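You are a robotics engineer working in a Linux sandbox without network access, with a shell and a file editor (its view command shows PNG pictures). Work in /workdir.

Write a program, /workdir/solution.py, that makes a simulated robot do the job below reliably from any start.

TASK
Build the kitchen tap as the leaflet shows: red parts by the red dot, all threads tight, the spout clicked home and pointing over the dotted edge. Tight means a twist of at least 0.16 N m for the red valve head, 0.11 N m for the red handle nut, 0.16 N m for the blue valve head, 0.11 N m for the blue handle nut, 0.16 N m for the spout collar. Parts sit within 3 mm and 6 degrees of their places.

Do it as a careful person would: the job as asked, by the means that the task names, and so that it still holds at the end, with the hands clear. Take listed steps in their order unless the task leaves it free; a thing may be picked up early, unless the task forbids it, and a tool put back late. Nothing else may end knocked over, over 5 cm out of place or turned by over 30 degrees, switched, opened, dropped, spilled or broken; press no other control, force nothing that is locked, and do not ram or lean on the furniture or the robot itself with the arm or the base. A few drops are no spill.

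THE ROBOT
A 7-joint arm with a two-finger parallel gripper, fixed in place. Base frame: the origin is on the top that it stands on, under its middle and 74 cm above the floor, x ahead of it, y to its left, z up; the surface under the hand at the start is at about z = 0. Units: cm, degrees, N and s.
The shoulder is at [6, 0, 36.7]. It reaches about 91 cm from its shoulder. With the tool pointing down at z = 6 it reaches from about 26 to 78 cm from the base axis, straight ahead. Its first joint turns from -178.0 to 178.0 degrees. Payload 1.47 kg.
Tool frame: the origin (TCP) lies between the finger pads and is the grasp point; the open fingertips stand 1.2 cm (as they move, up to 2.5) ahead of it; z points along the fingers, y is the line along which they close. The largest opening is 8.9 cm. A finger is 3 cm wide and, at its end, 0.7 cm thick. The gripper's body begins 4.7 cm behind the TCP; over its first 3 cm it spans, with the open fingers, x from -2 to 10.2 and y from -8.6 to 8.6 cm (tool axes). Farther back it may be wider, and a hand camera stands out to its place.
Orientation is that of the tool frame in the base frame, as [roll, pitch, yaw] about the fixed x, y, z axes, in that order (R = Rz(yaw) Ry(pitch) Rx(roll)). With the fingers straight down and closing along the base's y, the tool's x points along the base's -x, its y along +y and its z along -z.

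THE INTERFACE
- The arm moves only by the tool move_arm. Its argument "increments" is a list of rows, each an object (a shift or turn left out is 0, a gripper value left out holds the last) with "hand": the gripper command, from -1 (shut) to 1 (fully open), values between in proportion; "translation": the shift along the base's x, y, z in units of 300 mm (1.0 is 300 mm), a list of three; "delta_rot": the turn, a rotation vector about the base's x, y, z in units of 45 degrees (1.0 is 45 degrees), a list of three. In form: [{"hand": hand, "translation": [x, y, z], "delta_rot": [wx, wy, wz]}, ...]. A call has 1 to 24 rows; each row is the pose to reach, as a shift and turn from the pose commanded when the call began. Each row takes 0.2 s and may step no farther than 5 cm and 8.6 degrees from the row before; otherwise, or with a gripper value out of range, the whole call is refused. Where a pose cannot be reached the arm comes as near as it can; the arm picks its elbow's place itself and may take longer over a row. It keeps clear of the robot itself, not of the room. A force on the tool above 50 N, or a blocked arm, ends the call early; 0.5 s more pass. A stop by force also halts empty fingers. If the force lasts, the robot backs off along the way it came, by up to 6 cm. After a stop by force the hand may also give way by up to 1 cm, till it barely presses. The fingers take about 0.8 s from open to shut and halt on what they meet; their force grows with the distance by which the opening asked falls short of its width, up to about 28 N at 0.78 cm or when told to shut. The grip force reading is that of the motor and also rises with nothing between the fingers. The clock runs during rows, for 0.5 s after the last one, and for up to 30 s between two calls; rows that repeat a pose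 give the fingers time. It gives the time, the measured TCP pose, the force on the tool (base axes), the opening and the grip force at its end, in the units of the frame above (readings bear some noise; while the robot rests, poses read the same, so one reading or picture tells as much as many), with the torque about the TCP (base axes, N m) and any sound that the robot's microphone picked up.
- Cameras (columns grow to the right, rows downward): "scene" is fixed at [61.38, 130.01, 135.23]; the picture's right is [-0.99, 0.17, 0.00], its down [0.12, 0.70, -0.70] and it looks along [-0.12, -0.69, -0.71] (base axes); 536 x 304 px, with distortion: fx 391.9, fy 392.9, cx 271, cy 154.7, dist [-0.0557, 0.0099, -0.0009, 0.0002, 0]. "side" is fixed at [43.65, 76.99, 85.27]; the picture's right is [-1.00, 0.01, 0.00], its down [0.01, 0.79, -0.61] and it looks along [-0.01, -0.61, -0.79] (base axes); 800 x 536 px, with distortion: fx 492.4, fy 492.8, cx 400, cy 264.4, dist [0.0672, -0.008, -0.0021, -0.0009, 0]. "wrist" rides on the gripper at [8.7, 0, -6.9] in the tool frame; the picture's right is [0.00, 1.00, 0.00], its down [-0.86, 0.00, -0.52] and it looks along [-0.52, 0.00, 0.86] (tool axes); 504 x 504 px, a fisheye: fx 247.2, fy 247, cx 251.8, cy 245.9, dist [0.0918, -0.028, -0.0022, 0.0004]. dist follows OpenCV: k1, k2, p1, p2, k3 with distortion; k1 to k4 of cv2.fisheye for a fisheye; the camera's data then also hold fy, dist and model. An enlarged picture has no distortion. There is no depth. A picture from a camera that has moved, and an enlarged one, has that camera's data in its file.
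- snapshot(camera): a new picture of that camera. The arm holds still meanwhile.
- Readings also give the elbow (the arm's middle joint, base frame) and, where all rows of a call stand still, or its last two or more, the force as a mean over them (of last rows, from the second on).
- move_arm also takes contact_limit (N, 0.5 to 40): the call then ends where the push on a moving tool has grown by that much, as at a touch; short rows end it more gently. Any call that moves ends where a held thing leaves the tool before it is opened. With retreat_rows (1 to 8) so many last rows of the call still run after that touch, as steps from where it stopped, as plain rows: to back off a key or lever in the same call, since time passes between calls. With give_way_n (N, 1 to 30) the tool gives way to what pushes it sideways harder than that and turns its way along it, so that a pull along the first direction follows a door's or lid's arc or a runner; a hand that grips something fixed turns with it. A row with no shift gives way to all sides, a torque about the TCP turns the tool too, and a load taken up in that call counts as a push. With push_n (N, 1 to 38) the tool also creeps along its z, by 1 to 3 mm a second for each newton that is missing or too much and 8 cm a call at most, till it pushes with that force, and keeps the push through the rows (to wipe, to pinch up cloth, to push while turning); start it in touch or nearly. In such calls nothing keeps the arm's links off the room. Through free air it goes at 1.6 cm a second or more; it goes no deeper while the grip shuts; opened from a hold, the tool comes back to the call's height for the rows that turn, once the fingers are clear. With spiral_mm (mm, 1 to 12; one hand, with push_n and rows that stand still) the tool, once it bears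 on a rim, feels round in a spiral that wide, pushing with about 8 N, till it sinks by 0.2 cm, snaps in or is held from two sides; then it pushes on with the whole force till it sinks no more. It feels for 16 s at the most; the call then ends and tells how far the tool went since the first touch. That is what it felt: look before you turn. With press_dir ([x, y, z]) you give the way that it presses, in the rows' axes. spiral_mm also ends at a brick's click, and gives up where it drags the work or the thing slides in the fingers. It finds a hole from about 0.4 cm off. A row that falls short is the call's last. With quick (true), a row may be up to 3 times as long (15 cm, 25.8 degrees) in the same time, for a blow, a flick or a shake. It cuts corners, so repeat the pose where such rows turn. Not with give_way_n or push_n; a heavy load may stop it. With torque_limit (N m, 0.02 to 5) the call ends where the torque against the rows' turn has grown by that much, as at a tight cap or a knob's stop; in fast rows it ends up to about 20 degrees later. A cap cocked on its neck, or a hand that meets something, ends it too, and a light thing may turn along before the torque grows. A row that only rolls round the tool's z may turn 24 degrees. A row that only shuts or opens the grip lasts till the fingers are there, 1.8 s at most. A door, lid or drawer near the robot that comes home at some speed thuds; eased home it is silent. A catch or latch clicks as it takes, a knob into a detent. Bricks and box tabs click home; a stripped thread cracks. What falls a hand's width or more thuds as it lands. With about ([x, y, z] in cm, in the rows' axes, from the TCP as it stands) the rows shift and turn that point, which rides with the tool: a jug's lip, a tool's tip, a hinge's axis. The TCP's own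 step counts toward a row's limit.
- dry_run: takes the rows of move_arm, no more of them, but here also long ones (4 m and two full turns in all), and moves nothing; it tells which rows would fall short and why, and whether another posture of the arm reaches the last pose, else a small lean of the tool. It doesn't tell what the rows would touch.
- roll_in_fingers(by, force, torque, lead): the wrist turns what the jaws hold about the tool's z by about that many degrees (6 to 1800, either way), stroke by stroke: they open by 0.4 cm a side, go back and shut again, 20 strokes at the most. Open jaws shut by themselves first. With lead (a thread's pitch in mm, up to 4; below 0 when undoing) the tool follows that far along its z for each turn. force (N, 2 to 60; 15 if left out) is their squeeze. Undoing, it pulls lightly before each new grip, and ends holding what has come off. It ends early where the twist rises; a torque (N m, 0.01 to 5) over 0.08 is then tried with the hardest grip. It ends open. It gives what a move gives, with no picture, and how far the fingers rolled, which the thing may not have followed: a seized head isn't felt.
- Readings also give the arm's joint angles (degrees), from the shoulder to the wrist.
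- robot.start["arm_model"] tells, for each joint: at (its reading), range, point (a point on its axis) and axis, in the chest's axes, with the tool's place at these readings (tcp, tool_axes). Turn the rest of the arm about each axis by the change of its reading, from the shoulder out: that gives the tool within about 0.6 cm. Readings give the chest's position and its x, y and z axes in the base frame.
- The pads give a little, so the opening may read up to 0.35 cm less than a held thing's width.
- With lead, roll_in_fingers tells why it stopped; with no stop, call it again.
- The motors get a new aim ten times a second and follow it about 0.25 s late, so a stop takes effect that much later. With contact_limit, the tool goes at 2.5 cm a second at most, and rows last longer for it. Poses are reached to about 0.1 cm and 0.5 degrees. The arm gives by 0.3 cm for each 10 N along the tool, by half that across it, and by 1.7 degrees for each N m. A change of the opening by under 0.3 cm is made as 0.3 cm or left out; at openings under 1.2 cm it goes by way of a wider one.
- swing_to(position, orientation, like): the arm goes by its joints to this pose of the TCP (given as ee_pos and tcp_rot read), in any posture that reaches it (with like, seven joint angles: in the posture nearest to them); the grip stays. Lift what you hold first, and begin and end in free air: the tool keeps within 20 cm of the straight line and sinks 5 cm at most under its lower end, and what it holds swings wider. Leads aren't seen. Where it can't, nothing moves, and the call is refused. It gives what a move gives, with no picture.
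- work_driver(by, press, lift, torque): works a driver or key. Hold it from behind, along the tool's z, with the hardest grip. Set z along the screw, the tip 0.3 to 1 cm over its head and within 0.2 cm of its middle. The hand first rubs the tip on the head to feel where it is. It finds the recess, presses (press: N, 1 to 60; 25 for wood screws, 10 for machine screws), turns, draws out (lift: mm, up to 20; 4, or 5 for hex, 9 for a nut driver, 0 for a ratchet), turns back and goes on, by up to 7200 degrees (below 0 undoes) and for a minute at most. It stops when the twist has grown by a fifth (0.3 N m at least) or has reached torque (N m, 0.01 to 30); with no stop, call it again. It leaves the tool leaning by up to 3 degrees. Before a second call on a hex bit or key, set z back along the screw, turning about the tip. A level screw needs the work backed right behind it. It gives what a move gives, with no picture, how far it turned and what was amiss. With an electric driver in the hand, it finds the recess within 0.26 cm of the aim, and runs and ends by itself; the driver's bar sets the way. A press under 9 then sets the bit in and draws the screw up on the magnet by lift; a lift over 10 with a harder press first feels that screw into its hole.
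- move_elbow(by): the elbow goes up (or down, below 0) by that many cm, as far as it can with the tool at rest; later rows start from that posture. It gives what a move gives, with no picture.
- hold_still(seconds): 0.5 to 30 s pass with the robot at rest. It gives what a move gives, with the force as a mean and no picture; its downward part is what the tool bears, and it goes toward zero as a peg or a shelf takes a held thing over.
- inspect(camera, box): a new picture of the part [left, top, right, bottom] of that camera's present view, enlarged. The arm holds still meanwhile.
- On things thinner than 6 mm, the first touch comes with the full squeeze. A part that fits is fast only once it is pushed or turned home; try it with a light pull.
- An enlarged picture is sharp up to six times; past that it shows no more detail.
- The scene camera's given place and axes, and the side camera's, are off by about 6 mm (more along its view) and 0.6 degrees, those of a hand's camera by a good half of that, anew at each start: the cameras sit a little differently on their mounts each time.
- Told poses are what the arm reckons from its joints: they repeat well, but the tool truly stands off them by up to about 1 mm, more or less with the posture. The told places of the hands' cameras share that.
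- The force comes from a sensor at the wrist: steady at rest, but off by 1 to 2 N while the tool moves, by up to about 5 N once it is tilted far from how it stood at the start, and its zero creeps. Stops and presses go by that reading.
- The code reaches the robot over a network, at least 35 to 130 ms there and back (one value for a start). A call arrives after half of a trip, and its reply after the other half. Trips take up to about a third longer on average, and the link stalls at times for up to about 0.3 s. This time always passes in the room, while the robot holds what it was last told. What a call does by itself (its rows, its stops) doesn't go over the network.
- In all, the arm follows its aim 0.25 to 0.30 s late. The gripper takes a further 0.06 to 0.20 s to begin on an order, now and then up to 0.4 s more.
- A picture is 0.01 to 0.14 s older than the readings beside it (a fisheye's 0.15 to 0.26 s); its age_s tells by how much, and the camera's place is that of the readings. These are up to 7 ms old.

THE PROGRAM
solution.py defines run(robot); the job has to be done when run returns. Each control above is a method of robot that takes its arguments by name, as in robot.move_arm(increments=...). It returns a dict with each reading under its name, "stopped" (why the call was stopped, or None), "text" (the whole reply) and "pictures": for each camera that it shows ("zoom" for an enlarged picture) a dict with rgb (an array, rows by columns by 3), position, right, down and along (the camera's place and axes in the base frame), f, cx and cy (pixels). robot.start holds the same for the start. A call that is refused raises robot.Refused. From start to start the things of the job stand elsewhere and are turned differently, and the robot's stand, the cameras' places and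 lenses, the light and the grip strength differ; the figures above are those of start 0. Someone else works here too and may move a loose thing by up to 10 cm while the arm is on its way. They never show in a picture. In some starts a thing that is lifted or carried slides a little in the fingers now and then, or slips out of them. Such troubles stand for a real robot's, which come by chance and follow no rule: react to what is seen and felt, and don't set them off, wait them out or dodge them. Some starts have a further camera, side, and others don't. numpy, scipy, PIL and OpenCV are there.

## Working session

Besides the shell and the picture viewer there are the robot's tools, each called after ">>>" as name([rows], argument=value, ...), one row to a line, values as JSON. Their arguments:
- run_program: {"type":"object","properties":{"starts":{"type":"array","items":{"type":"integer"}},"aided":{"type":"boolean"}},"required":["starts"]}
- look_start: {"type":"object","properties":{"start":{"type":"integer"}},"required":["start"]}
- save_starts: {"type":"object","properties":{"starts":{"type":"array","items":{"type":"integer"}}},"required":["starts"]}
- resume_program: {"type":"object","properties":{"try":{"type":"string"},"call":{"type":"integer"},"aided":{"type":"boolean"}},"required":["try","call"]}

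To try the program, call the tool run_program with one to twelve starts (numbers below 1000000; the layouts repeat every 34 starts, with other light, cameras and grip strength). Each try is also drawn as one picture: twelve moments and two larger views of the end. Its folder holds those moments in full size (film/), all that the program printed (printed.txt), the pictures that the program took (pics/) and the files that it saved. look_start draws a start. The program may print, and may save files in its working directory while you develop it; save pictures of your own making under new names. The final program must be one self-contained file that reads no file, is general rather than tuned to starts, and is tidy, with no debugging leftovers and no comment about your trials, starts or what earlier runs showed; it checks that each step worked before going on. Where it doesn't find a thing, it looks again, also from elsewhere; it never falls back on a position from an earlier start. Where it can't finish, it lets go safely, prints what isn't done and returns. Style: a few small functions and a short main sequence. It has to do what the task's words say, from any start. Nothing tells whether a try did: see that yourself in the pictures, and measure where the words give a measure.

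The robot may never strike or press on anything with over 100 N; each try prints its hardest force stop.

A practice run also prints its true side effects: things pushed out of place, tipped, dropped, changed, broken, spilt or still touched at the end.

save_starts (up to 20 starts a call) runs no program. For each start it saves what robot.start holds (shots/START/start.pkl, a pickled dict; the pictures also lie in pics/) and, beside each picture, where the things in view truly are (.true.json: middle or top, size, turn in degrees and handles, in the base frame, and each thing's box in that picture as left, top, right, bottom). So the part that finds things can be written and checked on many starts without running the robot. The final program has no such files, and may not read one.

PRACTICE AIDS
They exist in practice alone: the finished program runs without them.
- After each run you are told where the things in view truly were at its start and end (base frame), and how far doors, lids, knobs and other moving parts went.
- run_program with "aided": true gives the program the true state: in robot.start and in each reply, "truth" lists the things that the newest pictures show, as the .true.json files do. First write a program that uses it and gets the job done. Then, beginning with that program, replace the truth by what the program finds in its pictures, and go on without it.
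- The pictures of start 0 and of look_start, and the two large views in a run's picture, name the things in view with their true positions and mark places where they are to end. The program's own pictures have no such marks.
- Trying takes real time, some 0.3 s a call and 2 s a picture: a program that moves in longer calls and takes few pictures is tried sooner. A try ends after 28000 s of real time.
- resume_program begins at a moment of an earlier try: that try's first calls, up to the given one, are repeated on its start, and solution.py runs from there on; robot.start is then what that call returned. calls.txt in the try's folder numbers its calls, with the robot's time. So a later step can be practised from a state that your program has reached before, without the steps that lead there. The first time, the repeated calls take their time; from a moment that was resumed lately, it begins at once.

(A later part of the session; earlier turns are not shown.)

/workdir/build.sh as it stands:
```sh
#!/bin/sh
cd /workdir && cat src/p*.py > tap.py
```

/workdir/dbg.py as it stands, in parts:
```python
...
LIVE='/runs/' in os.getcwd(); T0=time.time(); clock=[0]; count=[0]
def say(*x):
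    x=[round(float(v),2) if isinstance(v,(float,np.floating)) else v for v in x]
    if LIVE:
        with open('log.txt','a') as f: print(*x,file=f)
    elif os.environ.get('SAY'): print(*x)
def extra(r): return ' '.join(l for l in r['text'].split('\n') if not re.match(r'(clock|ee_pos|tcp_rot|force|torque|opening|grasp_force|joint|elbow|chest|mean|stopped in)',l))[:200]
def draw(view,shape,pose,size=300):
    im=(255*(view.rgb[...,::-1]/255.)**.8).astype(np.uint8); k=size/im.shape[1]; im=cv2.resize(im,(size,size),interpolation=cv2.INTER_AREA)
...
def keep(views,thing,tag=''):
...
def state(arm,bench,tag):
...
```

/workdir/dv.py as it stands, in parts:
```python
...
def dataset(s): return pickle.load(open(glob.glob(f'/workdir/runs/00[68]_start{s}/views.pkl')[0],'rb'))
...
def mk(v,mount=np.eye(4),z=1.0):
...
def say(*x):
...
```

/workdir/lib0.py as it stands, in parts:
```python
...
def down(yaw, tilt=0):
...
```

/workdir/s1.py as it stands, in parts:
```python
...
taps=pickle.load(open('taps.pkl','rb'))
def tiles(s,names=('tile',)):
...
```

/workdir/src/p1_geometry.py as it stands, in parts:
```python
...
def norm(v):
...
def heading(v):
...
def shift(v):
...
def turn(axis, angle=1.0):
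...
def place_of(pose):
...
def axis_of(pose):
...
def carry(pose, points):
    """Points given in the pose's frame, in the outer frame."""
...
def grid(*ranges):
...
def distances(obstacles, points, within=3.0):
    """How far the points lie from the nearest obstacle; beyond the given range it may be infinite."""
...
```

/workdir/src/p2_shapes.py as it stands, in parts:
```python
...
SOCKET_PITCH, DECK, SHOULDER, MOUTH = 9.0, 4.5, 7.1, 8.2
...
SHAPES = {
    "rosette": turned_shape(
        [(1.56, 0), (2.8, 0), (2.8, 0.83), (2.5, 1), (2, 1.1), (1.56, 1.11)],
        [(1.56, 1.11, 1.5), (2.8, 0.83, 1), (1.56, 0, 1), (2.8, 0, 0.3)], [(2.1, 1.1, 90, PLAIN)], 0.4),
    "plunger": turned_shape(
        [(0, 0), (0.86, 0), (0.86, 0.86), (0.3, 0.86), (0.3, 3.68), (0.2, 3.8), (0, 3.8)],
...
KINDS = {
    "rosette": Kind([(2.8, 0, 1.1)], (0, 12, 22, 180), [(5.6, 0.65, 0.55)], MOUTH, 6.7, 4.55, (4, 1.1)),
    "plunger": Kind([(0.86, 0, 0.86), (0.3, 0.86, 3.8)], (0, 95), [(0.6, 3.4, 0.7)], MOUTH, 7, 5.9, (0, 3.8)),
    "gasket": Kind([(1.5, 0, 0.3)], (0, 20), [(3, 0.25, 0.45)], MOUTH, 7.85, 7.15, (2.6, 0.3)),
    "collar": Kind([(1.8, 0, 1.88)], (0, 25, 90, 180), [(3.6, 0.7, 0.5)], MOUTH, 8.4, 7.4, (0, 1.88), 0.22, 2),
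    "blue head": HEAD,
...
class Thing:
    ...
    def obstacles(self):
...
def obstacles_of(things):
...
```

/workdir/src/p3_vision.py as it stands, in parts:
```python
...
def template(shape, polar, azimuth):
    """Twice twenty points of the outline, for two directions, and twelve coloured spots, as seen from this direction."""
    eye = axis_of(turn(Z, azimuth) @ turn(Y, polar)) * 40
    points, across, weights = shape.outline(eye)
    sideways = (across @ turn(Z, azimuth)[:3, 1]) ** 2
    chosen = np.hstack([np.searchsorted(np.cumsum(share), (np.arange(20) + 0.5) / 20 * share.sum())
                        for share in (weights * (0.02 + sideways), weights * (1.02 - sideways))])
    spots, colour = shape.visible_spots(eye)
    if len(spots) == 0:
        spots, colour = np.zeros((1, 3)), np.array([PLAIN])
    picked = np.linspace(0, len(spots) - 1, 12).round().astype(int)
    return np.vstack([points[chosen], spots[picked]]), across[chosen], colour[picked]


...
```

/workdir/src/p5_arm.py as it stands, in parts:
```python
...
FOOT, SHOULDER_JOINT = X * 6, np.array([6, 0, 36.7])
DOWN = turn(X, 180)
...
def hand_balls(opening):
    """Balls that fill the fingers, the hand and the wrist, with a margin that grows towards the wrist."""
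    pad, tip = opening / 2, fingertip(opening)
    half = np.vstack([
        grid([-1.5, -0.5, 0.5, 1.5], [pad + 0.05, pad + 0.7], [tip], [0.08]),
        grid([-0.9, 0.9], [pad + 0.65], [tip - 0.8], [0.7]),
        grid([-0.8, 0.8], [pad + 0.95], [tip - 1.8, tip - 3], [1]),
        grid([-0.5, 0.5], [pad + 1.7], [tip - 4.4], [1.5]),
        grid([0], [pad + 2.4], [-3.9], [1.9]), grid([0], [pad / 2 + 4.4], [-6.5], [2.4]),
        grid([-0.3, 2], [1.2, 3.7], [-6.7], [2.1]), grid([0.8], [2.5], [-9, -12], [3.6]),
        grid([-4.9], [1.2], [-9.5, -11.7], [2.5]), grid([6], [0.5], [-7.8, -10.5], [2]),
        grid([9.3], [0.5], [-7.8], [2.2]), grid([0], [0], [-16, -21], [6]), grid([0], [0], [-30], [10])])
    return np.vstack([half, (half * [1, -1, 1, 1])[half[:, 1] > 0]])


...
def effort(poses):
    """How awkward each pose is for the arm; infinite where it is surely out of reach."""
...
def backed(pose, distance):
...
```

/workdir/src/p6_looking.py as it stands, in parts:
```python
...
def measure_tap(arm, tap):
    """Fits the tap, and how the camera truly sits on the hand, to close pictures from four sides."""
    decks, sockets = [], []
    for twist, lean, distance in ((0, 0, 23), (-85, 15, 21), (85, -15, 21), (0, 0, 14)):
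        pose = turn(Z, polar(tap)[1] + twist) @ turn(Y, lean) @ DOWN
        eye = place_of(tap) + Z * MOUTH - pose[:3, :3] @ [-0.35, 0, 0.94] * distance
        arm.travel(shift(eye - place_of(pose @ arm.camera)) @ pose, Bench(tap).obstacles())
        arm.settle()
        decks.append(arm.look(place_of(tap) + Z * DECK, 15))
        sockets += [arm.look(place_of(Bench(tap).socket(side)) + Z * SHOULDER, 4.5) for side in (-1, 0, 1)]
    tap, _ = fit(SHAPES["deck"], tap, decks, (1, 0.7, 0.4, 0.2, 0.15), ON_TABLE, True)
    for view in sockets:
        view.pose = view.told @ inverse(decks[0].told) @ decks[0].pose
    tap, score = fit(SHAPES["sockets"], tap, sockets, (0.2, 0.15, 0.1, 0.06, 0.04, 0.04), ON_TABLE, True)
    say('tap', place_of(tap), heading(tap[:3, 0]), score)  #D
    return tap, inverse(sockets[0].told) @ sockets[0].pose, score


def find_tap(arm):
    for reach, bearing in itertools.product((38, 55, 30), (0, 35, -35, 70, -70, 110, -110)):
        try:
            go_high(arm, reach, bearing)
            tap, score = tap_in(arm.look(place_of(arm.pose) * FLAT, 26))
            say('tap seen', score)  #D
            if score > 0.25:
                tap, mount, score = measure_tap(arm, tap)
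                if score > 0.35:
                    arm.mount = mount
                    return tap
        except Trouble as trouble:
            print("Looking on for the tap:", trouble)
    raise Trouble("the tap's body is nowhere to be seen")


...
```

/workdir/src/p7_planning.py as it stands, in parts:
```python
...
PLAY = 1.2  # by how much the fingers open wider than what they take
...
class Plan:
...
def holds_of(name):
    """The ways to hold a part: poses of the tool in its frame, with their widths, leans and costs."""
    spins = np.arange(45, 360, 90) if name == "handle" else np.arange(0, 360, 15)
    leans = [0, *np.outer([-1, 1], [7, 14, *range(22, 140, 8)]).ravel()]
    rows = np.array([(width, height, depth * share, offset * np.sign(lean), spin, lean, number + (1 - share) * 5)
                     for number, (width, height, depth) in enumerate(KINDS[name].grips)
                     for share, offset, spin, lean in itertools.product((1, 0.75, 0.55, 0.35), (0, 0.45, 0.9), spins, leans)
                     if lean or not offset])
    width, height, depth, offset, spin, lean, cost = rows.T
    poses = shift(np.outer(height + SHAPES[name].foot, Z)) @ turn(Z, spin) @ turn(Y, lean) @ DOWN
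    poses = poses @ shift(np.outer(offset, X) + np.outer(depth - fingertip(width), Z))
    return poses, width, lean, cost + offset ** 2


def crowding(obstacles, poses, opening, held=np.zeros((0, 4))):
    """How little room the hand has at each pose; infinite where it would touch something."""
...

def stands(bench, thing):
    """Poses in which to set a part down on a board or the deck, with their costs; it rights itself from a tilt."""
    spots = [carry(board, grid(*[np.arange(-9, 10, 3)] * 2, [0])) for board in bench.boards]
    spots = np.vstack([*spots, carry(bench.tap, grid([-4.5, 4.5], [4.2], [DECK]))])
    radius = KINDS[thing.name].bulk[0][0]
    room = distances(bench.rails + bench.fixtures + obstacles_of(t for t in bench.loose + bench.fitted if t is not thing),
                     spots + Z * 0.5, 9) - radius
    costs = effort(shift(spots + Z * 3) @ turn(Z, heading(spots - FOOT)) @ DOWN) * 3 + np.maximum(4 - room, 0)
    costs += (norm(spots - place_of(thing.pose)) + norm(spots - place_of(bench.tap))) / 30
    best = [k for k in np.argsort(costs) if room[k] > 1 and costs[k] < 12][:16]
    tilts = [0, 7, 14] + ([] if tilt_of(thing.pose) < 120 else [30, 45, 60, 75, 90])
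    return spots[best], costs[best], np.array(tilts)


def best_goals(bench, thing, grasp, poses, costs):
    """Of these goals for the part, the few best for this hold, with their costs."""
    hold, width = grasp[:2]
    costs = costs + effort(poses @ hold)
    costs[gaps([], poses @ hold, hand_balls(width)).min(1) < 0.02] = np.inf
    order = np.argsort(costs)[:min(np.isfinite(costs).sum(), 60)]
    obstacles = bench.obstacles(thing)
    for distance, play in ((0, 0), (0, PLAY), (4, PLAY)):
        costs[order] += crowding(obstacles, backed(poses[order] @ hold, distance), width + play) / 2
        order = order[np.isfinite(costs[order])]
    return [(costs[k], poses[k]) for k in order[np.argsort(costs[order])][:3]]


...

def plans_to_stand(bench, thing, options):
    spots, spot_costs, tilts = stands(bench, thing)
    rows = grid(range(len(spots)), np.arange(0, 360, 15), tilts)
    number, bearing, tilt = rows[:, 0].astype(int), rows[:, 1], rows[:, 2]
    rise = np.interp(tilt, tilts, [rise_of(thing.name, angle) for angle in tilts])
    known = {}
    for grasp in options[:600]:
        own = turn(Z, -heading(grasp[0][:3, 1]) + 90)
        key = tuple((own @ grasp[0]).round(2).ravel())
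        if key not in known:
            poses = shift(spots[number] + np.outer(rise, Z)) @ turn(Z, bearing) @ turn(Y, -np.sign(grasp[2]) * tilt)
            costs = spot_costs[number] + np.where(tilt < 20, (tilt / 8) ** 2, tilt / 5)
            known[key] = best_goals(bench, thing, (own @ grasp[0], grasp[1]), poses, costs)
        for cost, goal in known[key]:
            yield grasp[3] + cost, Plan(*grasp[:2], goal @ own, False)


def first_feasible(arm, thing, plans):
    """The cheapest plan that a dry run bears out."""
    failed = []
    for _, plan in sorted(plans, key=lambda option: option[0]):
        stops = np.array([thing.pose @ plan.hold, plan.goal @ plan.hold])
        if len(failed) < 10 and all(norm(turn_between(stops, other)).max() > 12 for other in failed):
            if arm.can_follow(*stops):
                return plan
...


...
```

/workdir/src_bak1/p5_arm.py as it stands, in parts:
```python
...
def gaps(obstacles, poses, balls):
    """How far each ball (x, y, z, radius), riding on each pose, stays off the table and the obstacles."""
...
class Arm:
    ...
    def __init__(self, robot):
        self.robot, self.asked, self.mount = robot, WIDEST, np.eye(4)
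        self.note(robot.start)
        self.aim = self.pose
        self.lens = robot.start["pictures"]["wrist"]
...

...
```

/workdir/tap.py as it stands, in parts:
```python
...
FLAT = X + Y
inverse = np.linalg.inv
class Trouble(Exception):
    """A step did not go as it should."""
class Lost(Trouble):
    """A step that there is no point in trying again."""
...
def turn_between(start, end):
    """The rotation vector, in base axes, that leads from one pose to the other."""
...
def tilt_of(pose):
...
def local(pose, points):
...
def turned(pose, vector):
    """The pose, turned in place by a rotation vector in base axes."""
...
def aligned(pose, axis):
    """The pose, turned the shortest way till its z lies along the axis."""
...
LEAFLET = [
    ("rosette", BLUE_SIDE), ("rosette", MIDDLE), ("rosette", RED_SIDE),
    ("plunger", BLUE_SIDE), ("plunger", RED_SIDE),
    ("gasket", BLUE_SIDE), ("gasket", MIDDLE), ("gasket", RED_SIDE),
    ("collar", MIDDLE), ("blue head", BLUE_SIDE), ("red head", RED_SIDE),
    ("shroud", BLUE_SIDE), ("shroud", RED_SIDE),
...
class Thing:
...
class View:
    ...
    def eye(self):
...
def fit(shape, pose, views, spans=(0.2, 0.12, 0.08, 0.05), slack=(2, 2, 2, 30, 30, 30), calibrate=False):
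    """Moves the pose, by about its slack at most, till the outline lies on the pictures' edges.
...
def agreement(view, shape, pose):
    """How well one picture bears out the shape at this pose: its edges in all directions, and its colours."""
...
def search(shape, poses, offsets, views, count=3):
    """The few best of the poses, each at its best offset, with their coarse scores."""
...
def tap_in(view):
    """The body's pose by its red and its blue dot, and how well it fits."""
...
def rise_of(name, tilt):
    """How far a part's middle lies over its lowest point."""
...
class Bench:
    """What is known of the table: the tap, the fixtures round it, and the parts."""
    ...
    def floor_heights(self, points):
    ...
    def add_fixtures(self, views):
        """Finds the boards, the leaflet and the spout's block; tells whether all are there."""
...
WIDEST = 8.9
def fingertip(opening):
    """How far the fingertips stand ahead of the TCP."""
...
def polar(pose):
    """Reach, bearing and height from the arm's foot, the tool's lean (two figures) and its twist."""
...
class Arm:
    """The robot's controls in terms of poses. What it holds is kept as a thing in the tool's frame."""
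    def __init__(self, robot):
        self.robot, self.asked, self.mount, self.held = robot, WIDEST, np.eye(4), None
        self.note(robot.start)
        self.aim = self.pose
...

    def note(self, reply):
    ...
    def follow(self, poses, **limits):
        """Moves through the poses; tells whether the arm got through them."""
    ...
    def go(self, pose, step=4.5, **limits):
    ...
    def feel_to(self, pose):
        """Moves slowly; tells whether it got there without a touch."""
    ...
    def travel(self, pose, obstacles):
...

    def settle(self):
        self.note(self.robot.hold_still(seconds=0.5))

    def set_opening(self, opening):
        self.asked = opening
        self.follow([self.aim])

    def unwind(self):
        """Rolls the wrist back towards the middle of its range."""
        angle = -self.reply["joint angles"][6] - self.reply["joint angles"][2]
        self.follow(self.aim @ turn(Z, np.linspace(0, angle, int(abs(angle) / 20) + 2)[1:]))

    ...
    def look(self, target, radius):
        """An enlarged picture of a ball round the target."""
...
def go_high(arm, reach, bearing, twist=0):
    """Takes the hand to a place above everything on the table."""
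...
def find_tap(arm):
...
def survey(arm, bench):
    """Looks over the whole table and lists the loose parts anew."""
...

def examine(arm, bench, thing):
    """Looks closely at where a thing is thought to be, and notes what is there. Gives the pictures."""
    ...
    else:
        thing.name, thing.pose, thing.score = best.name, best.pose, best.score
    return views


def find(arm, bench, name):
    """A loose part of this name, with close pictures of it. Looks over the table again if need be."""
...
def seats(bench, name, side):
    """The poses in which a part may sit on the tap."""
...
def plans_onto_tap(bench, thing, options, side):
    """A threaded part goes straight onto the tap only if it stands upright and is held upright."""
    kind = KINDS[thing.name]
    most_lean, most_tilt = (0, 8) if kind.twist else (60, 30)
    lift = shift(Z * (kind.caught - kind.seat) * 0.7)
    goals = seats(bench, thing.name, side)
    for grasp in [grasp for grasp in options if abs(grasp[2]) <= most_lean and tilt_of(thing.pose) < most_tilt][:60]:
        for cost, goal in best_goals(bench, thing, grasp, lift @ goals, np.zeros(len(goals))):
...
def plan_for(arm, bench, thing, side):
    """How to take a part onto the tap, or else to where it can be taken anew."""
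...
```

View /workdir/t.png

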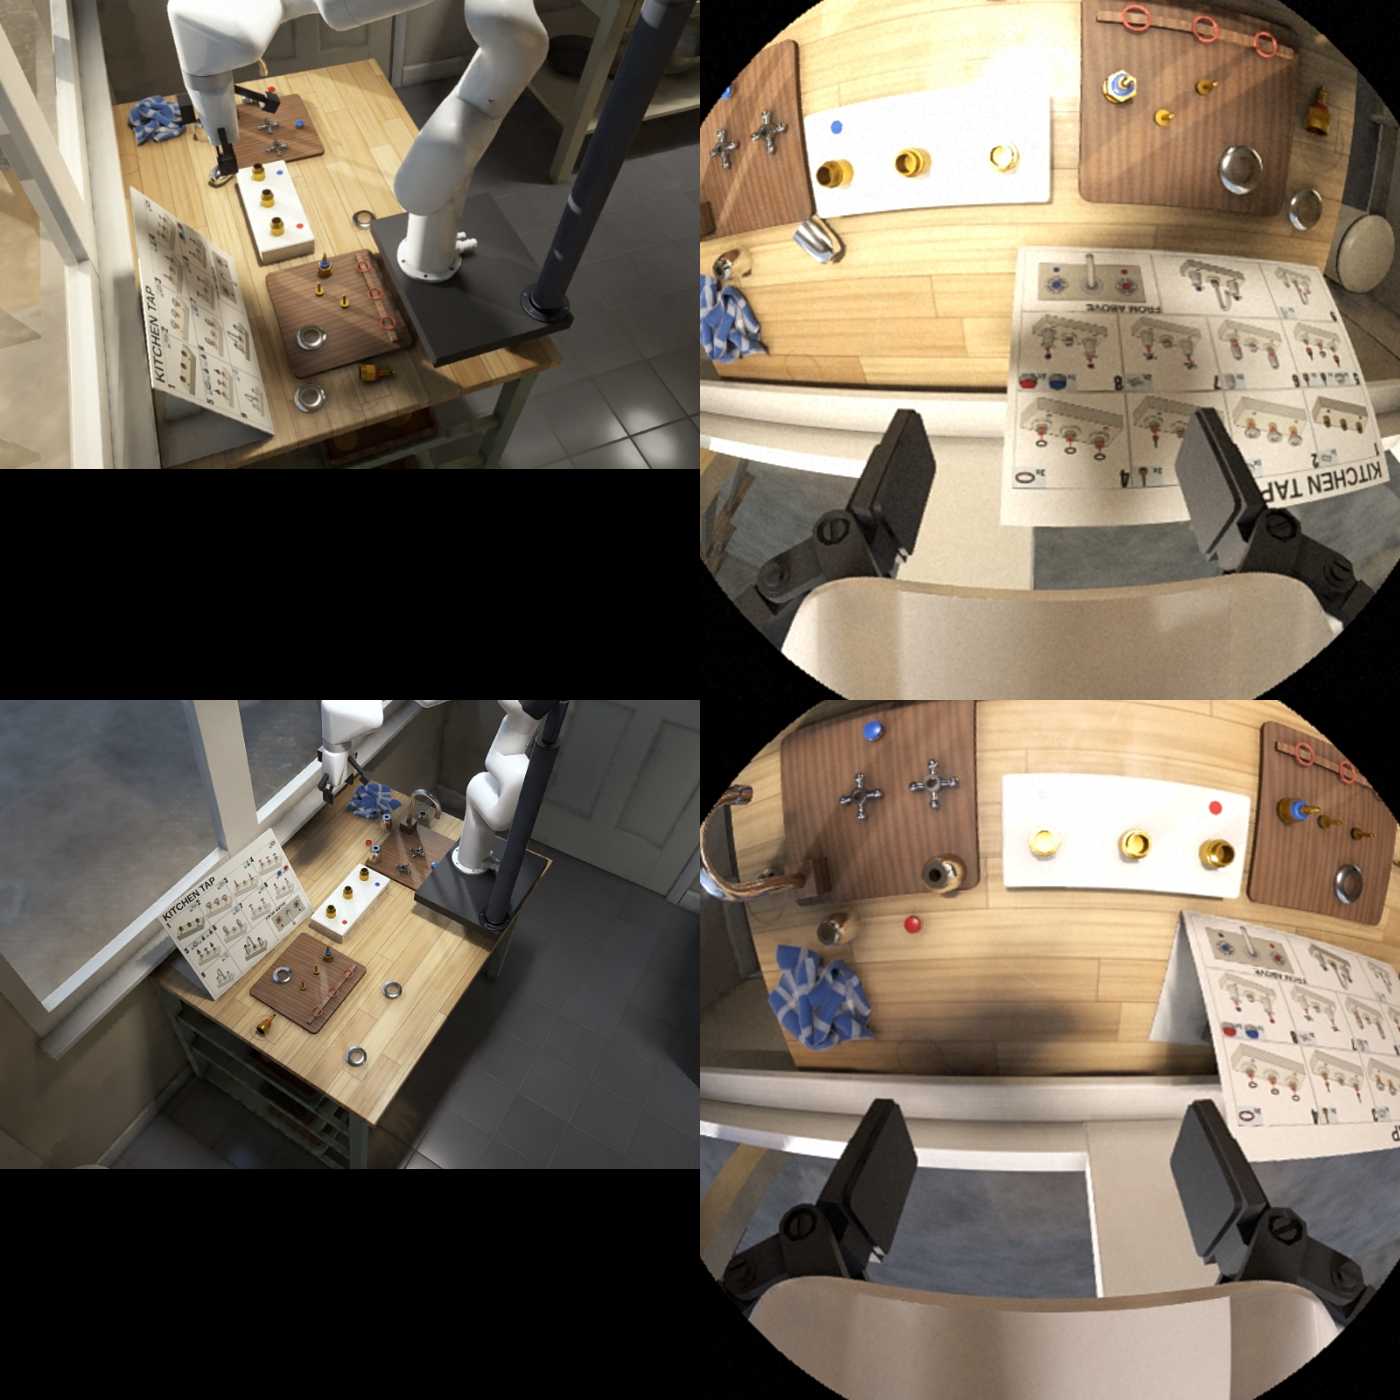

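```bash
cd /workdir; cp -r src src_bak2; python3 - <<'E'
import re
p='/workdir/src/p7_planning.py'; s=open(p).read()
s=s.replace("itertools.product((1, 0.75, 0.55, 0.35), (0, 0.45, 0.9), spins, leans)","itertools.product((1, 0.75, 0.55, 0.35), (0, 0.5, 0.9, 1.2), spins, leans)")
s=s.replace("return poses, width, lean, cost + offset ** 2","return poses, width, lean, cost + offset ** 4 * 2")
a=s.index("def stands("); b=s.index("def best_goals(")
s=s[:a]+'''def stands(bench, thing):
    """Poses in which to set a part down on a board or the deck, with their costs.

    It rights itself from a tilt. Failing that it is laid where the hand can lean over it next time.
    """
    spots = [carry(board, grid(*[np.arange(-9, 10, 3)] * 2, [0])) for board in bench.boards]
    spots = np.vstack([*spots, carry(bench.tap, grid([-4.5, 4.5], [4.2], [DECK]))])
    radius, foot = KINDS[thing.name].bulk[0][0], SHAPES[thing.name].foot
    room = distances(bench.rails + bench.fixtures + obstacles_of(t for t in bench.loose + bench.fitted if t is not thing),
                     spots + Z * 0.5, 9) - radius
    costs = effort(shift(spots + Z * 3) @ turn(Z, heading(spots - FOOT)) @ DOWN) * 3 + np.maximum(4 - room, 0)
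    costs += (norm(spots - place_of(thing.pose)) + norm(spots - place_of(bench.tap))) / 30
    best = [k for k in np.argsort(costs) if room[k] > 1 and costs[k] < 12][:20]
    number, bearing = grid(best, np.arange(0, 360, 15)).astype(int).T
    frames, toppling = shift(spots[number]) @ turn(Z, bearing), np.degrees(np.arctan(-radius / foot))
    poses = [frames @ shift(Z * rise_of(thing.name, tilt)) @ turn(Y, -tilt) for tilt in [*toppling * np.arange(4) / 4, 90]]
    again = [poses[-1] @ turn(Y, 46) @ DOWN @ turn(Z, twist) @ shift(-Z * 1.5) for twist in (0, 180)]
    again = np.min([effort(pose) + crowding(bench.obstacles(thing), backed(pose, 1.5), 2 * radius + PLAY) for pose in again], 0)
    laying = 14 + again + np.where(room[number] + radius + foot > 1, 0, np.inf)
    return np.vstack(poses), np.hstack([costs[number] + cost for cost in (0, 1, 4, 9, laying)])


'''+s[b:]
a=s.index("def plans_to_stand("); b=s.index("def first_feasible(")
s=s[:a]+'''def plans_to_stand(bench, thing, options):
    goals, known = stands(bench, thing), {}
    for hold, width, _, cost in options:
        own = turn(Z, -heading(hold[:3, 0] / 1000 - axis_of(hold)))
        key = tuple((own @ hold).round(2).ravel())
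        if key not in known and len(known) < 150:
            known[key] = best_goals(bench, thing, (own @ hold, width), *goals)
        for further, goal in known.get(key, ()):
            yield cost + further, Plan(hold, width, goal @ own, False)


'''+s[b:]
s=s.replace("order = np.argsort(costs)[:min(np.isfinite(costs).sum(), 60)]","order = np.argsort(costs)[:min(np.isfinite(costs).sum(), 100)]")
s=s.replace("""    costs[gaps([], poses @ hold, hand_balls(width)).min(1) < 0.02] = np.inf
""","""    order = np.nonzero(np.isfinite(costs))[0]
    costs[order] += crowding(bench.floors, poses[order] @ hold, width) / 4
""")
open(p,'w').write(s)
p='/workdir/src/p5_arm.py'; s=open(p).read()
s=s.replace("grid([-1.5, -0.5, 0.5, 1.5], [pad + 0.05, pad + 0.7], [tip], [0.08]),","grid([-1.5, -0.5, 0.5, 1.5], [pad + 0.05, pad + 0.7], [tip], [0.01]),")
s=s.replace("grid([-0.9, 0.9], [pad + 0.65], [tip - 0.8], [0.7]),","grid([-0.85, 0.85], [pad + 0.65], [tip - 0.8], [0.65]),")
open(p,'w').write(s)
p='/workdir/src/p2_shapes.py'; s=open(p).read()
s=s.replace("[(3, 0.25, 0.45)], MOUTH, 7.85, 7.15, (2.6, 0.3))","[(3, 0.3, 0.5)], MOUTH, 7.85, 7.15, (2.7, 0.3))")
open(p,'w').write(s)
E
./build.sh; time ./py s11.py 0 11; grep -h -i "rose\|roll" runs/01[02]*/log.txt runs/01[02]*/printed.txt 2>/dev/null | cut -c1-330 | head -12
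```

```text
0 blue head  [stand tilt 106 lean 46 pick [  39.  -36.   48. -146.] put [44. -0. 40.  0.] rest 6 at [21.  7.  5.]] 7.6
0 red head  [stand tilt 97 lean 86 pick [29. 11. -2. 86.] put [44.  0. -4.  0.] rest 90 at [21.  7.  3.]] [stand tilt 90 lean 46 pick [ 43.   0. -44.   0.] put [44. -0. 40.  0.] rest 6 at [21.  7.  5.]] 11.8
11 plunger  [tap tilt 0 lean 7 pick [18. -0.  7.  0.] put [47.  0.  7. -4.] rest 0 at [-9.  0.  8.]] 1.5
11 gasket  [tap tilt 0 lean 22 pick [12. -1. 22.  2.] put [48.  1. 22. -4.] rest 0 at [-9.  0.  7.]] 0.3
11 gasket  [tap tilt 0 lean 14 pick [ 14.   7.  12. -32.] put [41. -1. 14.  4.] rest 0 at [-0.  0.  7.]] 0.4
11 gasket  [tap tilt 0 lean 14 pick [14. -8. 12. 33.] put [35.  2. 14. -6.] rest 0 at [ 9. -0.  7.]] 0.4
11 collar  NOPLAN 0.3
11 red head  [stand tilt 98 lean 86 pick [ 24. -10.  -7. -56.] put [28.  3. -3. 48.] rest 90 at [21.  1.  3.]] [stand tilt 90 lean 46 pick [ 27.  34. -28.  50.] put [28. -4. 46.  5.] rest 0 at [21.  1.  4.]] 9.6
11 shroud  [tap tilt 0 lean 7 pick [72.  0. -7.  0.] put [46. -0. -7. -4.] rest 0 at [-9.  0.  9.]] 1.4
11 shroud  [stand tilt 97 lean 70 pick [58. -2. 26.  4.] put [ 57.  44. -42.  47.] rest 9 at [-21.  -2.   4.]] 6.5
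11 red nut  [stand tilt 0 lean 14 pick [77. 11. -9. 50.] put [ 59.  -1. -14.  -4.] rest 0 at [-27.   7.   2.]] 2.3
11 spout  [tap tilt 0 lean 22 pick [ 73. -17. -13. -53.] put [ 39. -21.  -6. -73.] rest 0 at [-0. -0. 19.]] 1.0
rosette
  roll [32.33 10.92 12.14] err [0. 0. 0.] F [-0.1, 0.0, 0.1] T [0.01, -0.02, -0.01] open 0.0 20.2 | the grip shut on nothing | fingers rolled: 100.0 strokes: 2 stopped: the grip shut on nothing
rosette
  roll [32.12 19.96 10.63] err [0. 0. 0.] F [0.0, 0.2, 0.0] T [-0.03, 0.0, -0.03] open 5.4 0.1 | None | fingers rolled: 720.0 strokes: 6
  roll [32.08 19.88 10.16] err [0. 0. 0.] F [0.0, 0.1, 0.1] T [-0.02, 0.01, -0.03] open 5.4 0.0 | None | fingers rolled: 720.0 strokes: 6
  roll [32.07 19.9  10.13] err [0. 0. 0.] F [0.0, 0.2, 0.3] T [-0.04, -0.01, -0.02] open 5.4 0.1 | the twist at the wrist rose to the torque asked for | fingers rolled: 10.0 strokes: 2 stopped: the twist at the wrist rose to the torque asked for
  roll 238.6 [32.01 10.97 11.43] F [-0.2, 0.0, -0.2] T [-0.01, -0.02, -0.01] open 4.28 0.0 q3,7 [19.2, 148.3] | None | fingers rolled: 871.0 strokes: 7
  roll 282.6 [32.03 10.94 11.21] F [-0.1, -0.1, -0.2] T [0.01, -0.02, -0.02] open 4.2 0.1 q3,7 [7.7, 2.8] | the twist at the wrist rose to the torque asked fo | fingers rolled: 373.0 strokes: 5 stopped: the twist at the wrist rose to the torque asked for
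  roll 499.3 [32.08 11.08 15.92] F [-0.3, 0.2, 0.6] T [-0.04, -0.01, -0.02] open 1.29 0.0 q3,7 [42.8, 163.0] | None | fingers rolled: 1080.0 strokes: 7
  roll 568.6 [31.98 10.92 15.92] F [0.1, 0.0, 0.4] T [-0.03, 0.01, -0.02] open 1.29 0.4 q3,7 [42.2, 163.0] | None | fingers rolled: 1080.0 strokes: 7
  roll 637.5 [32.03 10.96 15.92] F [0.0, 0.3, 0.5] T [-0.02, 0.04, -0.03] open 1.29 0.0 q3,7 [40.8, 163.3] | None | fingers rolled: 1080.0 strokes: 7
  roll 707.0 [32.07 10.93 15.92] F [0.3, 0.3, 0.0] T [-0.05, 0.06, -0.03] open 1.29 0.2 q3,7 [41.6, 163.1] | None | fingers rolled: 1080.0 strokes: 7
real	1m11.789s
user	1m25.883s
sys	0m1.048s
```

```bash
cd /workdir; cat > src/p8_handling.py <<'E'


# ---------------------------------------------------------------- handling a part

PECKS = np.vstack([np.zeros(3), *(turn(Z, np.arange(count) * 360 / count)[:, :3, 0] * radius
                                  for radius, count in ((0.07, 6), (0.15, 10), (0.24, 14)))])


def foot_of(thing):
    return place_of(thing.pose) + axis_of(thing.pose) * SHAPES[thing.name].foot


def held_foot(arm):
    return carry(arm.pose, foot_of(arm.held)[None])[0]


def take(arm, bench, thing, views, plan):
    """Has a last look at the thing, and grips it."""
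    shape = SHAPES[thing.name]
    arm.set_opening(plan.width + PLAY)
    arm.travel(backed(thing.pose @ plan.hold, 5), bench.obstacles())
    last = arm.look(place_of(thing.pose), 4)
    before = thing.pose  #D
    thing.pose, _ = fit(shape, thing.pose, [*views, last, last], (0.15, 0.08, 0.05), (0.3, 0.3, 0.02, 0.2, 0.2, 2))
    say('  last look', place_of(thing.pose), 'moved', place_of(thing.pose - before), agreement(last, shape, thing.pose), 'hold', place_of(plan.hold), 'tool', polar(thing.pose @ plan.hold), plan.onto_tap)  #D
    keep([last], thing, 'last')  #D
    if agreement(last, shape, thing.pose) < 0.1:
        raise Trouble(f"the {thing.name} is no longer where it was")
    grip(arm, thing, plan)
    bench.loose.remove(thing)
    arm.go(shift(axis_of(thing.pose) * 5 if thing.name == "spout" else Z) @ arm.aim, 0.5)


def grip(arm, thing, plan):
    goal = thing.pose @ plan.hold
    if not arm.feel_to(goal):
        say('  touched short by', place_of(inverse(arm.pose) @ goal))  #D
        if norm(place_of(goal - arm.pose)) > 0.35:
            raise Trouble(f"the fingers met something on their way to the {thing.name}")
    else:
        arm.trim(goal)
    in_tool = inverse(arm.pose) @ thing.pose
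    arm.set_opening(0)
    say('  gripped', arm.opening, 'off', place_of(in_tool - inverse(plan.hold)), 'F', arm.force)  #D
    if not 0.7 * plan.width - 0.2 < arm.opening < plan.width + 0.4:
        raise Trouble(f"the fingers did not close on the {thing.name}")
    arm.held, arm.held_width = Thing(thing.name, shift(-Y * in_tool[1, 3]) @ in_tool), arm.opening


def look_at_held(arm):
    """Measures how the part sits between the fingers, where it may have slid or swung."""
    held, shape = arm.held, SHAPES[arm.held.name]
    if not arm.is_holding():
        raise Trouble(f"the {held.name} has slipped out")
    target = foot_of(held) + axis_of(held.pose) * 5 if held.name == "spout" else place_of(held.pose)
    view = arm.look(carry(arm.pose, target[None])[0], 9 if held.name == "spout" else 4)
    view.pose = inverse(arm.pose) @ view.pose
    pose, score = fit(shape, held.pose, [view], (0.12, 0.08, 0.05), (0.03, 0.02, 0.1, 0.3, 1, 0.3))
    swings = np.array([turned(held.pose, Y * angle) for angle in range(-30, 31, 3)])
    slides = grid(np.arange(-0.6, 0.61, 0.1), [0], np.arange(-1, 1.51, 0.1))
    slid, slid_score = max((fit(shape, guess, [view], (0.12, 0.08, 0.05), (0.5, 0.02, 0.5, 0.5, 5, 0.5))
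                            for guess, _ in search(shape, swings, slides, [view])), key=lambda result: result[1])
    free = fit(shape, pose, [view], (0.08, 0.05, 0.05), (1, 1, 1, 5, 5, 5))  #D
    say('  in hand', *[(place_of(p - held.pose), turn_between(held.pose, p), round(s, 2)) for p, s in ((pose, score), free, (slid, slid_score))])  #D
    held.pose, held.score = (slid, slid_score) if slid_score > 1.15 * score + 0.04 else (pose, score)
    keep([view], held, 'held')  #D


def bring(arm, bench, pose):
    """Carries the held part to this pose."""
    arm.travel(pose @ inverse(arm.held.pose), bench.obstacles())
    look_at_held(arm)
    arm.go(pose @ inverse(arm.held.pose), 1)
    arm.trim(pose @ inverse(arm.held.pose))


def let_go(arm, width):
    arm.set_opening(width + PLAY)
    arm.held = None
    arm.go(backed(arm.aim, 6.5), 1.5)


def set_down(arm, bench, plan):
    name = arm.held.name
    bring(arm, bench, shift(Z * 1.5) @ plan.goal)
    arm.feel_to(shift(-Z * 2.5) @ arm.aim)
    pose = arm.pose @ arm.held.pose
    say('  set down', place_of(pose - plan.goal), 'at', local(bench.tap, place_of(pose)), tilt_of(pose))  #D
    let_go(arm, plan.width)
    bench.loose.append(Thing(name, pose if tilt_of(pose) > 60 else aligned(pose, Z)))


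def put_aside(arm, bench):
    """Sets down what the hand holds, wherever there is room."""
    thing = Thing(arm.held.name, arm.pose @ arm.held.pose)
    options = [(inverse(arm.held.pose), arm.held_width + 0.3, 0, 0)]
    plan = first_feasible(arm, thing, plans_to_stand(bench, thing, options))
    if plan is None:
        raise Lost(f"there is no room to set the {thing.name} down")
    set_down(arm, bench, plan)


# ---------------------------------------------------------------- fitting a part to the tap

def lower(arm, point, target, force=8):
    """Takes a point of the tool down to the target in short steps, giving way to the side where it is pushed.

    Gives the height at which the point arrives, or at which it presses with the force.
    """
    rest = arm.force
    for _ in range(80):
        push, error = arm.force - rest, target - carry(arm.pose, point[None])[0]
        say('     ', error, push) if norm(push) > 2 else 0  #D
        if push[2] > 0.75 * force or error[2] > -0.03 or (arm.held and not arm.is_holding()):
            break
        aside = np.clip(error, -0.1, 0.1) * 0.7 if norm(push[:2]) < 1.2 else push * 0.015
        arm.follow([shift(aside * FLAT + Z * max(error[2], -0.03 * min(force - push[2], 8))) @ arm.aim])
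    return target[2] - error[2] + 0.03 * push[2]


def insert(arm, bench, goal):
    """Lowers the held part onto its socket, feeling round for the way where it is stopped. Gives its height."""
    kind, seat = KINDS[arm.held.name], foot_of(Thing(arm.held.name, goal))
    bring(arm, bench, shift(Z * (kind.entry + 1.2 - kind.seat)) @ goal)
    for peck in PECKS:
        arm.go(shift((seat + peck - held_foot(arm)) * FLAT) @ arm.aim)
        height = lower(arm, foot_of(arm.held), seat + peck - Z * 0.05)
        say('  peck', peck[:2], 'height', height, 'off', (held_foot(arm) - seat)[:2], 'F', arm.force)  #D
        if height < kind.caught or not arm.is_holding():
            return height
        arm.go(shift(Z * 0.6) @ arm.aim)
    arm.go(shift(Z * (kind.entry + 1.2 - height)) @ arm.aim, 0.5)
    raise Trouble(f"the {arm.held.name} does not go on")


def over_socket(arm, socket, height):
    """The tool pointing down over the socket, turned as it is now."""
    pose = aligned(arm.aim, -Z)
    pose[:3, 3] = place_of(socket) + Z * height
    return pose


def feel_height(arm, socket, name, at_most):
    """The height of the part on the socket, by a touch on its top; a part that sits high is pressed down."""
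    kind = KINDS[name]
    opening, top = kind.probe
    reach = top + fingertip(opening)
    start = over_socket(arm, socket, at_most + reach + 0.8)
    arm.go(shift(Z * max(0, start[2, 3] - arm.aim[2, 3])) @ arm.aim)
    arm.go(over_socket(arm, socket, max(start[2, 3], arm.aim[2, 3])))
    arm.set_opening(opening)
    arm.go(start)
    arm.trim(start)
    arm.feel_to(over_socket(arm, socket, kind.seat + reach - 0.8))
    height = arm.pose[2, 3] - reach
    say('  felt', name, height, 'off', (place_of(arm.pose) - place_of(socket))[:2], 'open', arm.opening)  #D
    if height > kind.seat + 0.15 and not kind.twist:
        height = lower(arm, np.zeros(3), place_of(socket) + Z * (kind.seat + reach - 0.1), 12) - reach
        say('  pressed', height)  #D
    arm.go(shift(Z * (at_most + 1.5 - height)) @ arm.aim)
    return height


def screw_down(arm, socket, name, width):
    """Turns a part that rests on its thread till it is tight; tells whether it became so."""
    kind = KINDS[name]
    arm.set_opening(width + 0.8)
    arm.held = None
    centred = over_socket(arm, socket, arm.pose[2, 3] + 0.03 * arm.force[2])
    arm.go(centred)
    arm.trim(centred)
    for _ in range(3):
        arm.note(arm.robot.roll_in_fingers(by=1080, torque=kind.twist, lead=kind.lead))
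        arm.aim, arm.asked = arm.pose, arm.opening
        say('  rolled', arm.pose[2, 3] - centred[2, 3], arm.opening, arm.force, arm.reply['joint angles'][2::4], extra(arm.reply))  #D
        if arm.reply["stopped"]:
            break
    tight = "rose to the torque" in (arm.reply["stopped"] or "")
    let_go(arm, width)
    arm.unwind()
    return tight


def push_spout_home(arm, bench, plan):
    """Pushes the spout till it clicks, and tries it with a light pull."""
    kind, point = KINDS["spout"], foot_of(arm.held)
    arm.go(shift(Z * 0.25) @ arm.aim)
    say('  before push', held_foot(arm), arm.force)  #D
    for _ in range(14):
        arm.follow([shift(-Z * 0.2) @ arm.aim])
        say('  push', held_foot(arm), arm.force, arm.reply['torque'], extra(arm.reply))  #D
        if arm.force[2] > 30:
            break
    for _ in range(8):
        arm.follow([shift(Z * 0.15) @ arm.aim])
        say('  pull', held_foot(arm), arm.force, extra(arm.reply))  #D
        if arm.force[2] < -3:
            break
    look_at_held(arm)
    let_go(arm, plan.width)
    return True


def fit_held(arm, bench, plan, side):
    """Fits the held part to its socket, and takes it anew as long as it is felt to sit too high."""
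    name, socket = arm.held.name, bench.socket(side)
    kind = KINDS[name]
    for _ in range(3):
        height = insert(arm, bench, plan.goal)
        if name == "spout":
            return push_spout_home(arm, bench, plan)
        if kind.twist and arm.is_holding():
            firm = screw_down(arm, socket, name, plan.width)
        else:
            firm = not kind.twist
            let_go(arm, plan.width)
        height = feel_height(arm, socket, name, height)
        if height < kind.seat - 0.22:
            return False
        if height < kind.seat + 0.3 and firm:
            return True
        print(f"The {name} is not home yet")
        thing = Thing(name, shift(Z * (height - kind.seat)) @ plan.goal)
        arm.set_opening(plan.width + PLAY)
        arm.go(backed(thing.pose @ plan.hold, 6.5))
        grip(arm, thing, plan)
        arm.go(shift(Z * max(kind.entry + 1.2 - height, 0)) @ arm.aim, 0.5, contact_limit=10)
    raise Trouble(f"the {name} does not go home")


def recover(arm, bench):
    """Frees the hand after a step that failed."""
    if arm.held and arm.is_holding():
        return put_aside(arm, bench)
    slipped, arm.held = arm.held, None
    arm.set_opening(min(arm.opening + PLAY, WIDEST))
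    if arm.pose[2, 3] < 20:
        arm.go(backed(arm.aim, 5), 1.5)
    if slipped:
        survey(arm, bench)


def fit_part(arm, bench, name, side):
    """Finds a part, stands it up if need be, and fits it."""
    for _ in range(10):
        try:
            thing, views = find(arm, bench, name)
            plan = plan_for(arm, bench, thing, side)
            take(arm, bench, thing, views, plan)
            if not plan.onto_tap:
                set_down(arm, bench, plan)
            elif fit_held(arm, bench, plan, side):
                return bench.fitted.append(Thing(name, bench.seat(name, side)))
            else:
                print(f"The {name} has come off the tap")
                survey(arm, bench)
        except Lost:
            raise
        except Trouble as trouble:
            print("Trying again:", trouble)
            say('TROUBLE', trouble)  #D
            recover(arm, bench)
    raise Lost(f"the {name} could not be fitted")


# ---------------------------------------------------------------- the job

def run(robot):
    import dev  #D
    arm, bench = dev.resume(robot, globals())  #D
    if bench is None:  #D
        arm = Arm(robot)
        bench = Bench(find_tap(arm))
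        survey(arm, bench)
    for name, side in LEAFLET[len(bench.fitted):]:
        state(arm, bench, f'{name} {side}')  #D
        fit_part(arm, bench, name, side)
    state(arm, bench, 'end')  #D
    go_high(arm, 35, polar(arm.aim)[1])
E
python3 - <<'E'
p='/workdir/src/p5_arm.py'; s=open(p).read()
s=s.replace("""        self.robot, self.asked, self.mount, self.held = robot, WIDEST, np.eye(4), None
""","""        self.robot, self.asked, self.mount = robot, WIDEST, np.eye(4)
        self.held, self.held_width = None, 0
""")
s=s.replace('''    def settle(self):''','''    def trim(self, pose):
        """Takes out what is left of the way to a pose that the arm was sent to."""
        for _ in range(2):
            if norm(place_of(pose - self.pose)) > 0.04 or norm(turn_between(self.pose, pose)) > 0.3:
                self.go(pose @ inverse(self.pose) @ self.aim)

    def is_holding(self):
        return self.opening > 0.6 * self.held_width

    def settle(self):''')
s=s.replace('''angle = -self.reply["joint angles"][6] - self.reply["joint angles"][2]''','''angle = -self.reply["joint angles"][6]''')
s=s.replace('''        self.asked = opening
        self.follow([self.aim])''','''        if opening != self.asked:
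            self.asked = opening
            self.follow([self.aim])''')
open(p,'w').write(s)
p='/workdir/src/p6_looking.py'; s=open(p).read()
s=s.replace('''    else:
        thing.name, thing.pose, thing.score = best.name, best.pose, best.score
    return views
''','''    else:
        thing.name, thing.pose, thing.score = best.name, best.pose, best.score
        bed(bench, thing, views)
    return views
''')
s=s.replace('''def examine(''','''def bed(bench, thing, views):
    """Takes a nearly upright part to stand flat on its floor, if the pictures bear that out."""
    shape, pose = SHAPES[thing.name], aligned(thing.pose, Z)
    pose[2, 3] = bench.floor_heights(place_of(pose)[None])[0] - shape.foot
    pose, score = fit(shape, pose, views, (0.15, 0.08, 0.05), (1, 1, 0.02, 0.001, 0.001, 10))
    say('  bedded', tilt_of(thing.pose), place_of(pose - thing.pose), thing.score, score)  #D
    if tilt_of(thing.pose) < 30 and score > 0.8 * thing.score and thing.name != "spout":
        thing.pose = pose


def examine(''')
open(p,'w').write(s)
p='/workdir/src/p7_planning.py'; s=open(p).read()
s=s.replace('''    """A threaded part goes straight onto the tap only if it stands upright and is held upright."""
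    kind = KINDS[thing.name]
    most_lean, most_tilt = (0, 8) if kind.twist else (60, 30)
    lift = shift(Z * (kind.caught - kind.seat) * 0.7)
    goals = seats(bench, thing.name, side)
    for grasp in [grasp for grasp in options if abs(grasp[2]) <= most_lean and tilt_of(thing.pose) < most_tilt][:60]:''','''    """A part goes straight onto the tap only if it stands upright, and a threaded one only if it is held upright."""
    kind = KINDS[thing.name]
    most_lean = 60 if thing.name == "spout" else 0 if kind.twist else 25
    lift = shift(Z * (kind.caught - kind.seat) * 0.5)
    goals = seats(bench, thing.name, side)
    for grasp in [grasp for grasp in options if abs(grasp[2]) <= most_lean and tilt_of(thing.pose) < 6][:60]:''')
open(p,'w').write(s)
E
cat > dev.py <<'E'
"resuming a development run from a saved state"
import os,glob,pickle,re,numpy as np
def resume(robot,G):
    clock=robot.start['clock']
    if clock<0.5: return None,None
    start=re.search(r'start(\d+)',os.getcwd()).group(1)
    files=sorted(glob.glob(f'/workdir/runs/*_start{start}/st/{clock:07.1f}.pkl'))
    d=pickle.load(open(files[-1],'rb'))
    pics=robot.snapshot(camera='wrist')['pictures']; r=dict(robot.start); r['pictures']=pics; robot.start=r
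    arm=G['Arm'](robot); arm.mount,arm.aim,arm.asked=d['mount'],d['aim'],d['asked']
    b=G['Bench'](d['bench']['tap']); b.__dict__.update(d['bench'])
    for k in('loose','fitted'): setattr(b,k,[G['Thing'](**t) for t in d['bench'][k]])
    return arm,b
E
cat > build.sh <<'E'
#!/bin/sh
# build.sh: development build; build.sh final: without the debug lines
cd /workdir && cat src/p*.py > tap.py
if [ "$1" = final ]; then grep -v '#D$' tap.py > solution.py; else cp tap.py solution.py; fi
E
./build.sh; python3 -c "import solution"; cat > s7.py <<'E'
from s1 import *
for s in map(int,sys.argv[1:]):
    T,V=tiles(s); t0=time.time(); b=Bench(T); print('START',s,end=' ',flush=True)
    print(b.add_fixtures(V),time.time()-t0)
    M=taps[s][1]; W=[mk(v,M) for v in dataset(s)['views'] if v['name']=='wide']
    print([round(tap_in(v)[1],2) for v in W])
E
SAY=1 ./py s7.py 0 5 13
```

```text
START 0 sheets [(array([27.26, -7.43]), 0.49), (array([-3.25,  8.52]), 0.09), (array([-8.6 , 56.93]), 0.0)] spout 0.54
True 13.754031658172607
[0, 0.13, 0.41, 0.35, 0.17]
START 5 Traceback (most recent call last):
  File "/workdir/s7.py", line 4, in <module>
    print(b.add_fixtures(V),time.time()-t0)
          ~~~~~~~~~~~~~~^^^
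  File "/workdir/tap.py", line 846, in add_fixtures
    spout = spout_in(views, boards)
  File "/workdir/tap.py", line 786, in spout_in
    stems += [(*search(SHAPES["stem"], pose[None], disc(2.1, 0.15), near, 1)[0], near)] if len(near) > 1 else []
                ~~~~~~^^^^^^^^^^^^^^^^^^^^^^^^^^^^^^^^^^^^^^^^^^^^^^^^^^^^^^
  File "/workdir/tap.py", line 621, in search
    scores = np.sort([coarse_scores(view, shape, poses, offsets) for view in views], 0)
                      ~~~~~~~~~~~~~^^^^^^^^^^^^^^^^^^^^^^^^^^^^^
  File "/workdir/tap.py", line 604, in coarse_scores
    points, across, colour = (np.array(column) for column in zip(*(template(shape, *key) for key in keys)))
                                                             ~~~^^^^^^^^^^^^^^^^^^^^^^^^^^^^^^^^^^^^^^^^^^
  File "/workdir/tap.py", line 604, in <genexpr>
    points, across, colour = (np.array(column) for column in zip(*(template(shape, *key) for key in keys)))
                                                                   ~~~~~~~~^^^^^^^^^^^^^
  File "/workdir/tap.py", line 594, in template
    return np.vstack([points[chosen], spots[picked]]), across[chosen], colour[picked]
                      ~~~~~~^^^^^^^^
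IndexError: index 0 is out of bounds for axis 0 with size 0
```

```bash
cd /workdir; sed -i 's/eye = axis_of(turn(Z, azimuth) @ turn(Y, polar)) \* 40/eye = axis_of(turn(Z, azimuth) @ turn(Y, max(polar, 2))) * 40/' src/p3_vision.py; ./build.sh; cat > s7.py <<'E'
from s1 import *
for s in map(int,sys.argv[1:]):
    T,M=taps[s]; W=[mk(v,M) for v in dataset(s)['views'] if v['name']=='wide']
    r=[tap_in(v) for v in W]
    print(s,[(round(float(sc),2),'ok' if p is not None and norm(place_of(p-T))<1.5 else '-') for p,sc in r],end=' ')
    S=[mk(v,M,7) for v in dataset(s)['views'] if v['name']=='sock']
    print(round(fit(SHAPES['sockets'],T,S,(.06,.04),ON_TABLE)[1],2),round(fit(SHAPES['sockets'],T@shift([.6,.5,0]),S,(.04,),(.01,)*6)[1],2))
E
./py s7.py 0 1 2 4 5 7 10 11 13 14 16 18 23 25 27 31
```

```text
0 [(0.0, '-'), (0.13, '-'), (0.41, 'ok'), (0.35, 'ok'), (0.17, '-')] 0.66 0.11
1 [(0.14, '-'), (0.35, 'ok'), (0.43, 'ok'), (0.0, '-'), (0.16, '-')] 0.66 0.09
2 [(0.16, '-'), (0.35, 'ok'), (0.18, '-'), (0.14, '-'), (0.15, '-')] 0.64 0.08
4 [(0.14, 'ok'), (0.36, 'ok'), (0.14, '-'), (0.16, '-'), (0.16, '-')] 0.7 0.09
5 [(0.23, '-'), (0.4, 'ok'), (0.41, 'ok'), (0.18, 'ok'), (0.2, '-')] 0.71 0.14
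7 [(0.24, '-'), (0.16, '-'), (0.12, '-'), (0.39, 'ok'), (0.19, '-')] 0.67 0.09
10 [(0.27, 'ok'), (0.37, 'ok'), (0.14, '-'), (0.1, '-'), (0.19, '-')] 0.7 0.09
11 [(0.17, '-'), (0.16, '-'), (0.15, '-'), (0.35, 'ok'), (0.33, 'ok')] 0.59 0.16
13 [(0.19, '-'), (0.15, '-'), (0.0, '-'), (0.41, 'ok'), (0.38, 'ok')] 0.68 0.11
14 [(0.13, 'ok'), (0.36, 'ok'), (0.4, 'ok'), (0.16, '-'), (0.17, '-')] 0.7 0.1
16 [(0.14, '-'), (0.13, '-'), (0.15, '-'), (0.37, 'ok'), (0.33, 'ok')] 0.58 0.11
18 [(0.36, 'ok'), (0.21, 'ok'), (0.12, '-'), (0.14, '-'), (0.14, '-')] 0.66 0.1
23 [(0.12, '-'), (0.17, '-'), (0.5, 'ok'), (0.38, 'ok'), (0.16, '-')] 0.65 0.1
25 [(0.16, '-'), (0.38, 'ok'), (0.46, 'ok'), (0.2, '-'), (0.17, '-')] 0.63 0.08
27 [(0.2, '-'), (0.15, '-'), (0.13, '-'), (0.48, 'ok'), (0.36, 'ok')] 0.69 0.1
31 [(0.29, 'ok'), (0.36, 'ok'), (0.41, 'ok'), (0.15, '-'), (0.16, '-')] 0.65 0.09
```

```bash
cd /workdir; python3 - <<'E'
p='/workdir/src/p6_looking.py'; s=open(p).read()
s=s.replace('''    decks, sockets = [], []
''','''    decks, sockets = [], []
    go_high(arm, *polar(tap)[:2])
''')
s=s.replace("if score > 0.25:\n                tap, mount","if score > 0.28:\n                tap, mount")
open(p,'w').write(s)
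p='/workdir/dbg.py'; s=open(p).read()
s=s.replace('''        with open('log.txt','a') as f: print(*x,file=f)
''','''        with open('log.txt','a') as f: print(*x,file=f)
        if x[0]=='TROUBLE': troubles[0]+=1
        if time.time()-T0>LIMIT[0] or troubles[0]>=LIMIT[1]: raise RuntimeError('dev limit')
''')
s=s.replace("def say(","LIMIT=[float(v) for v in open('/workdir/limit.txt').read().split()]; troubles=[0]\ndef say(")
open(p,'w').write(s)
E
echo "1200 4" > limit.txt; ./build.sh
```

```text
(no output)
```

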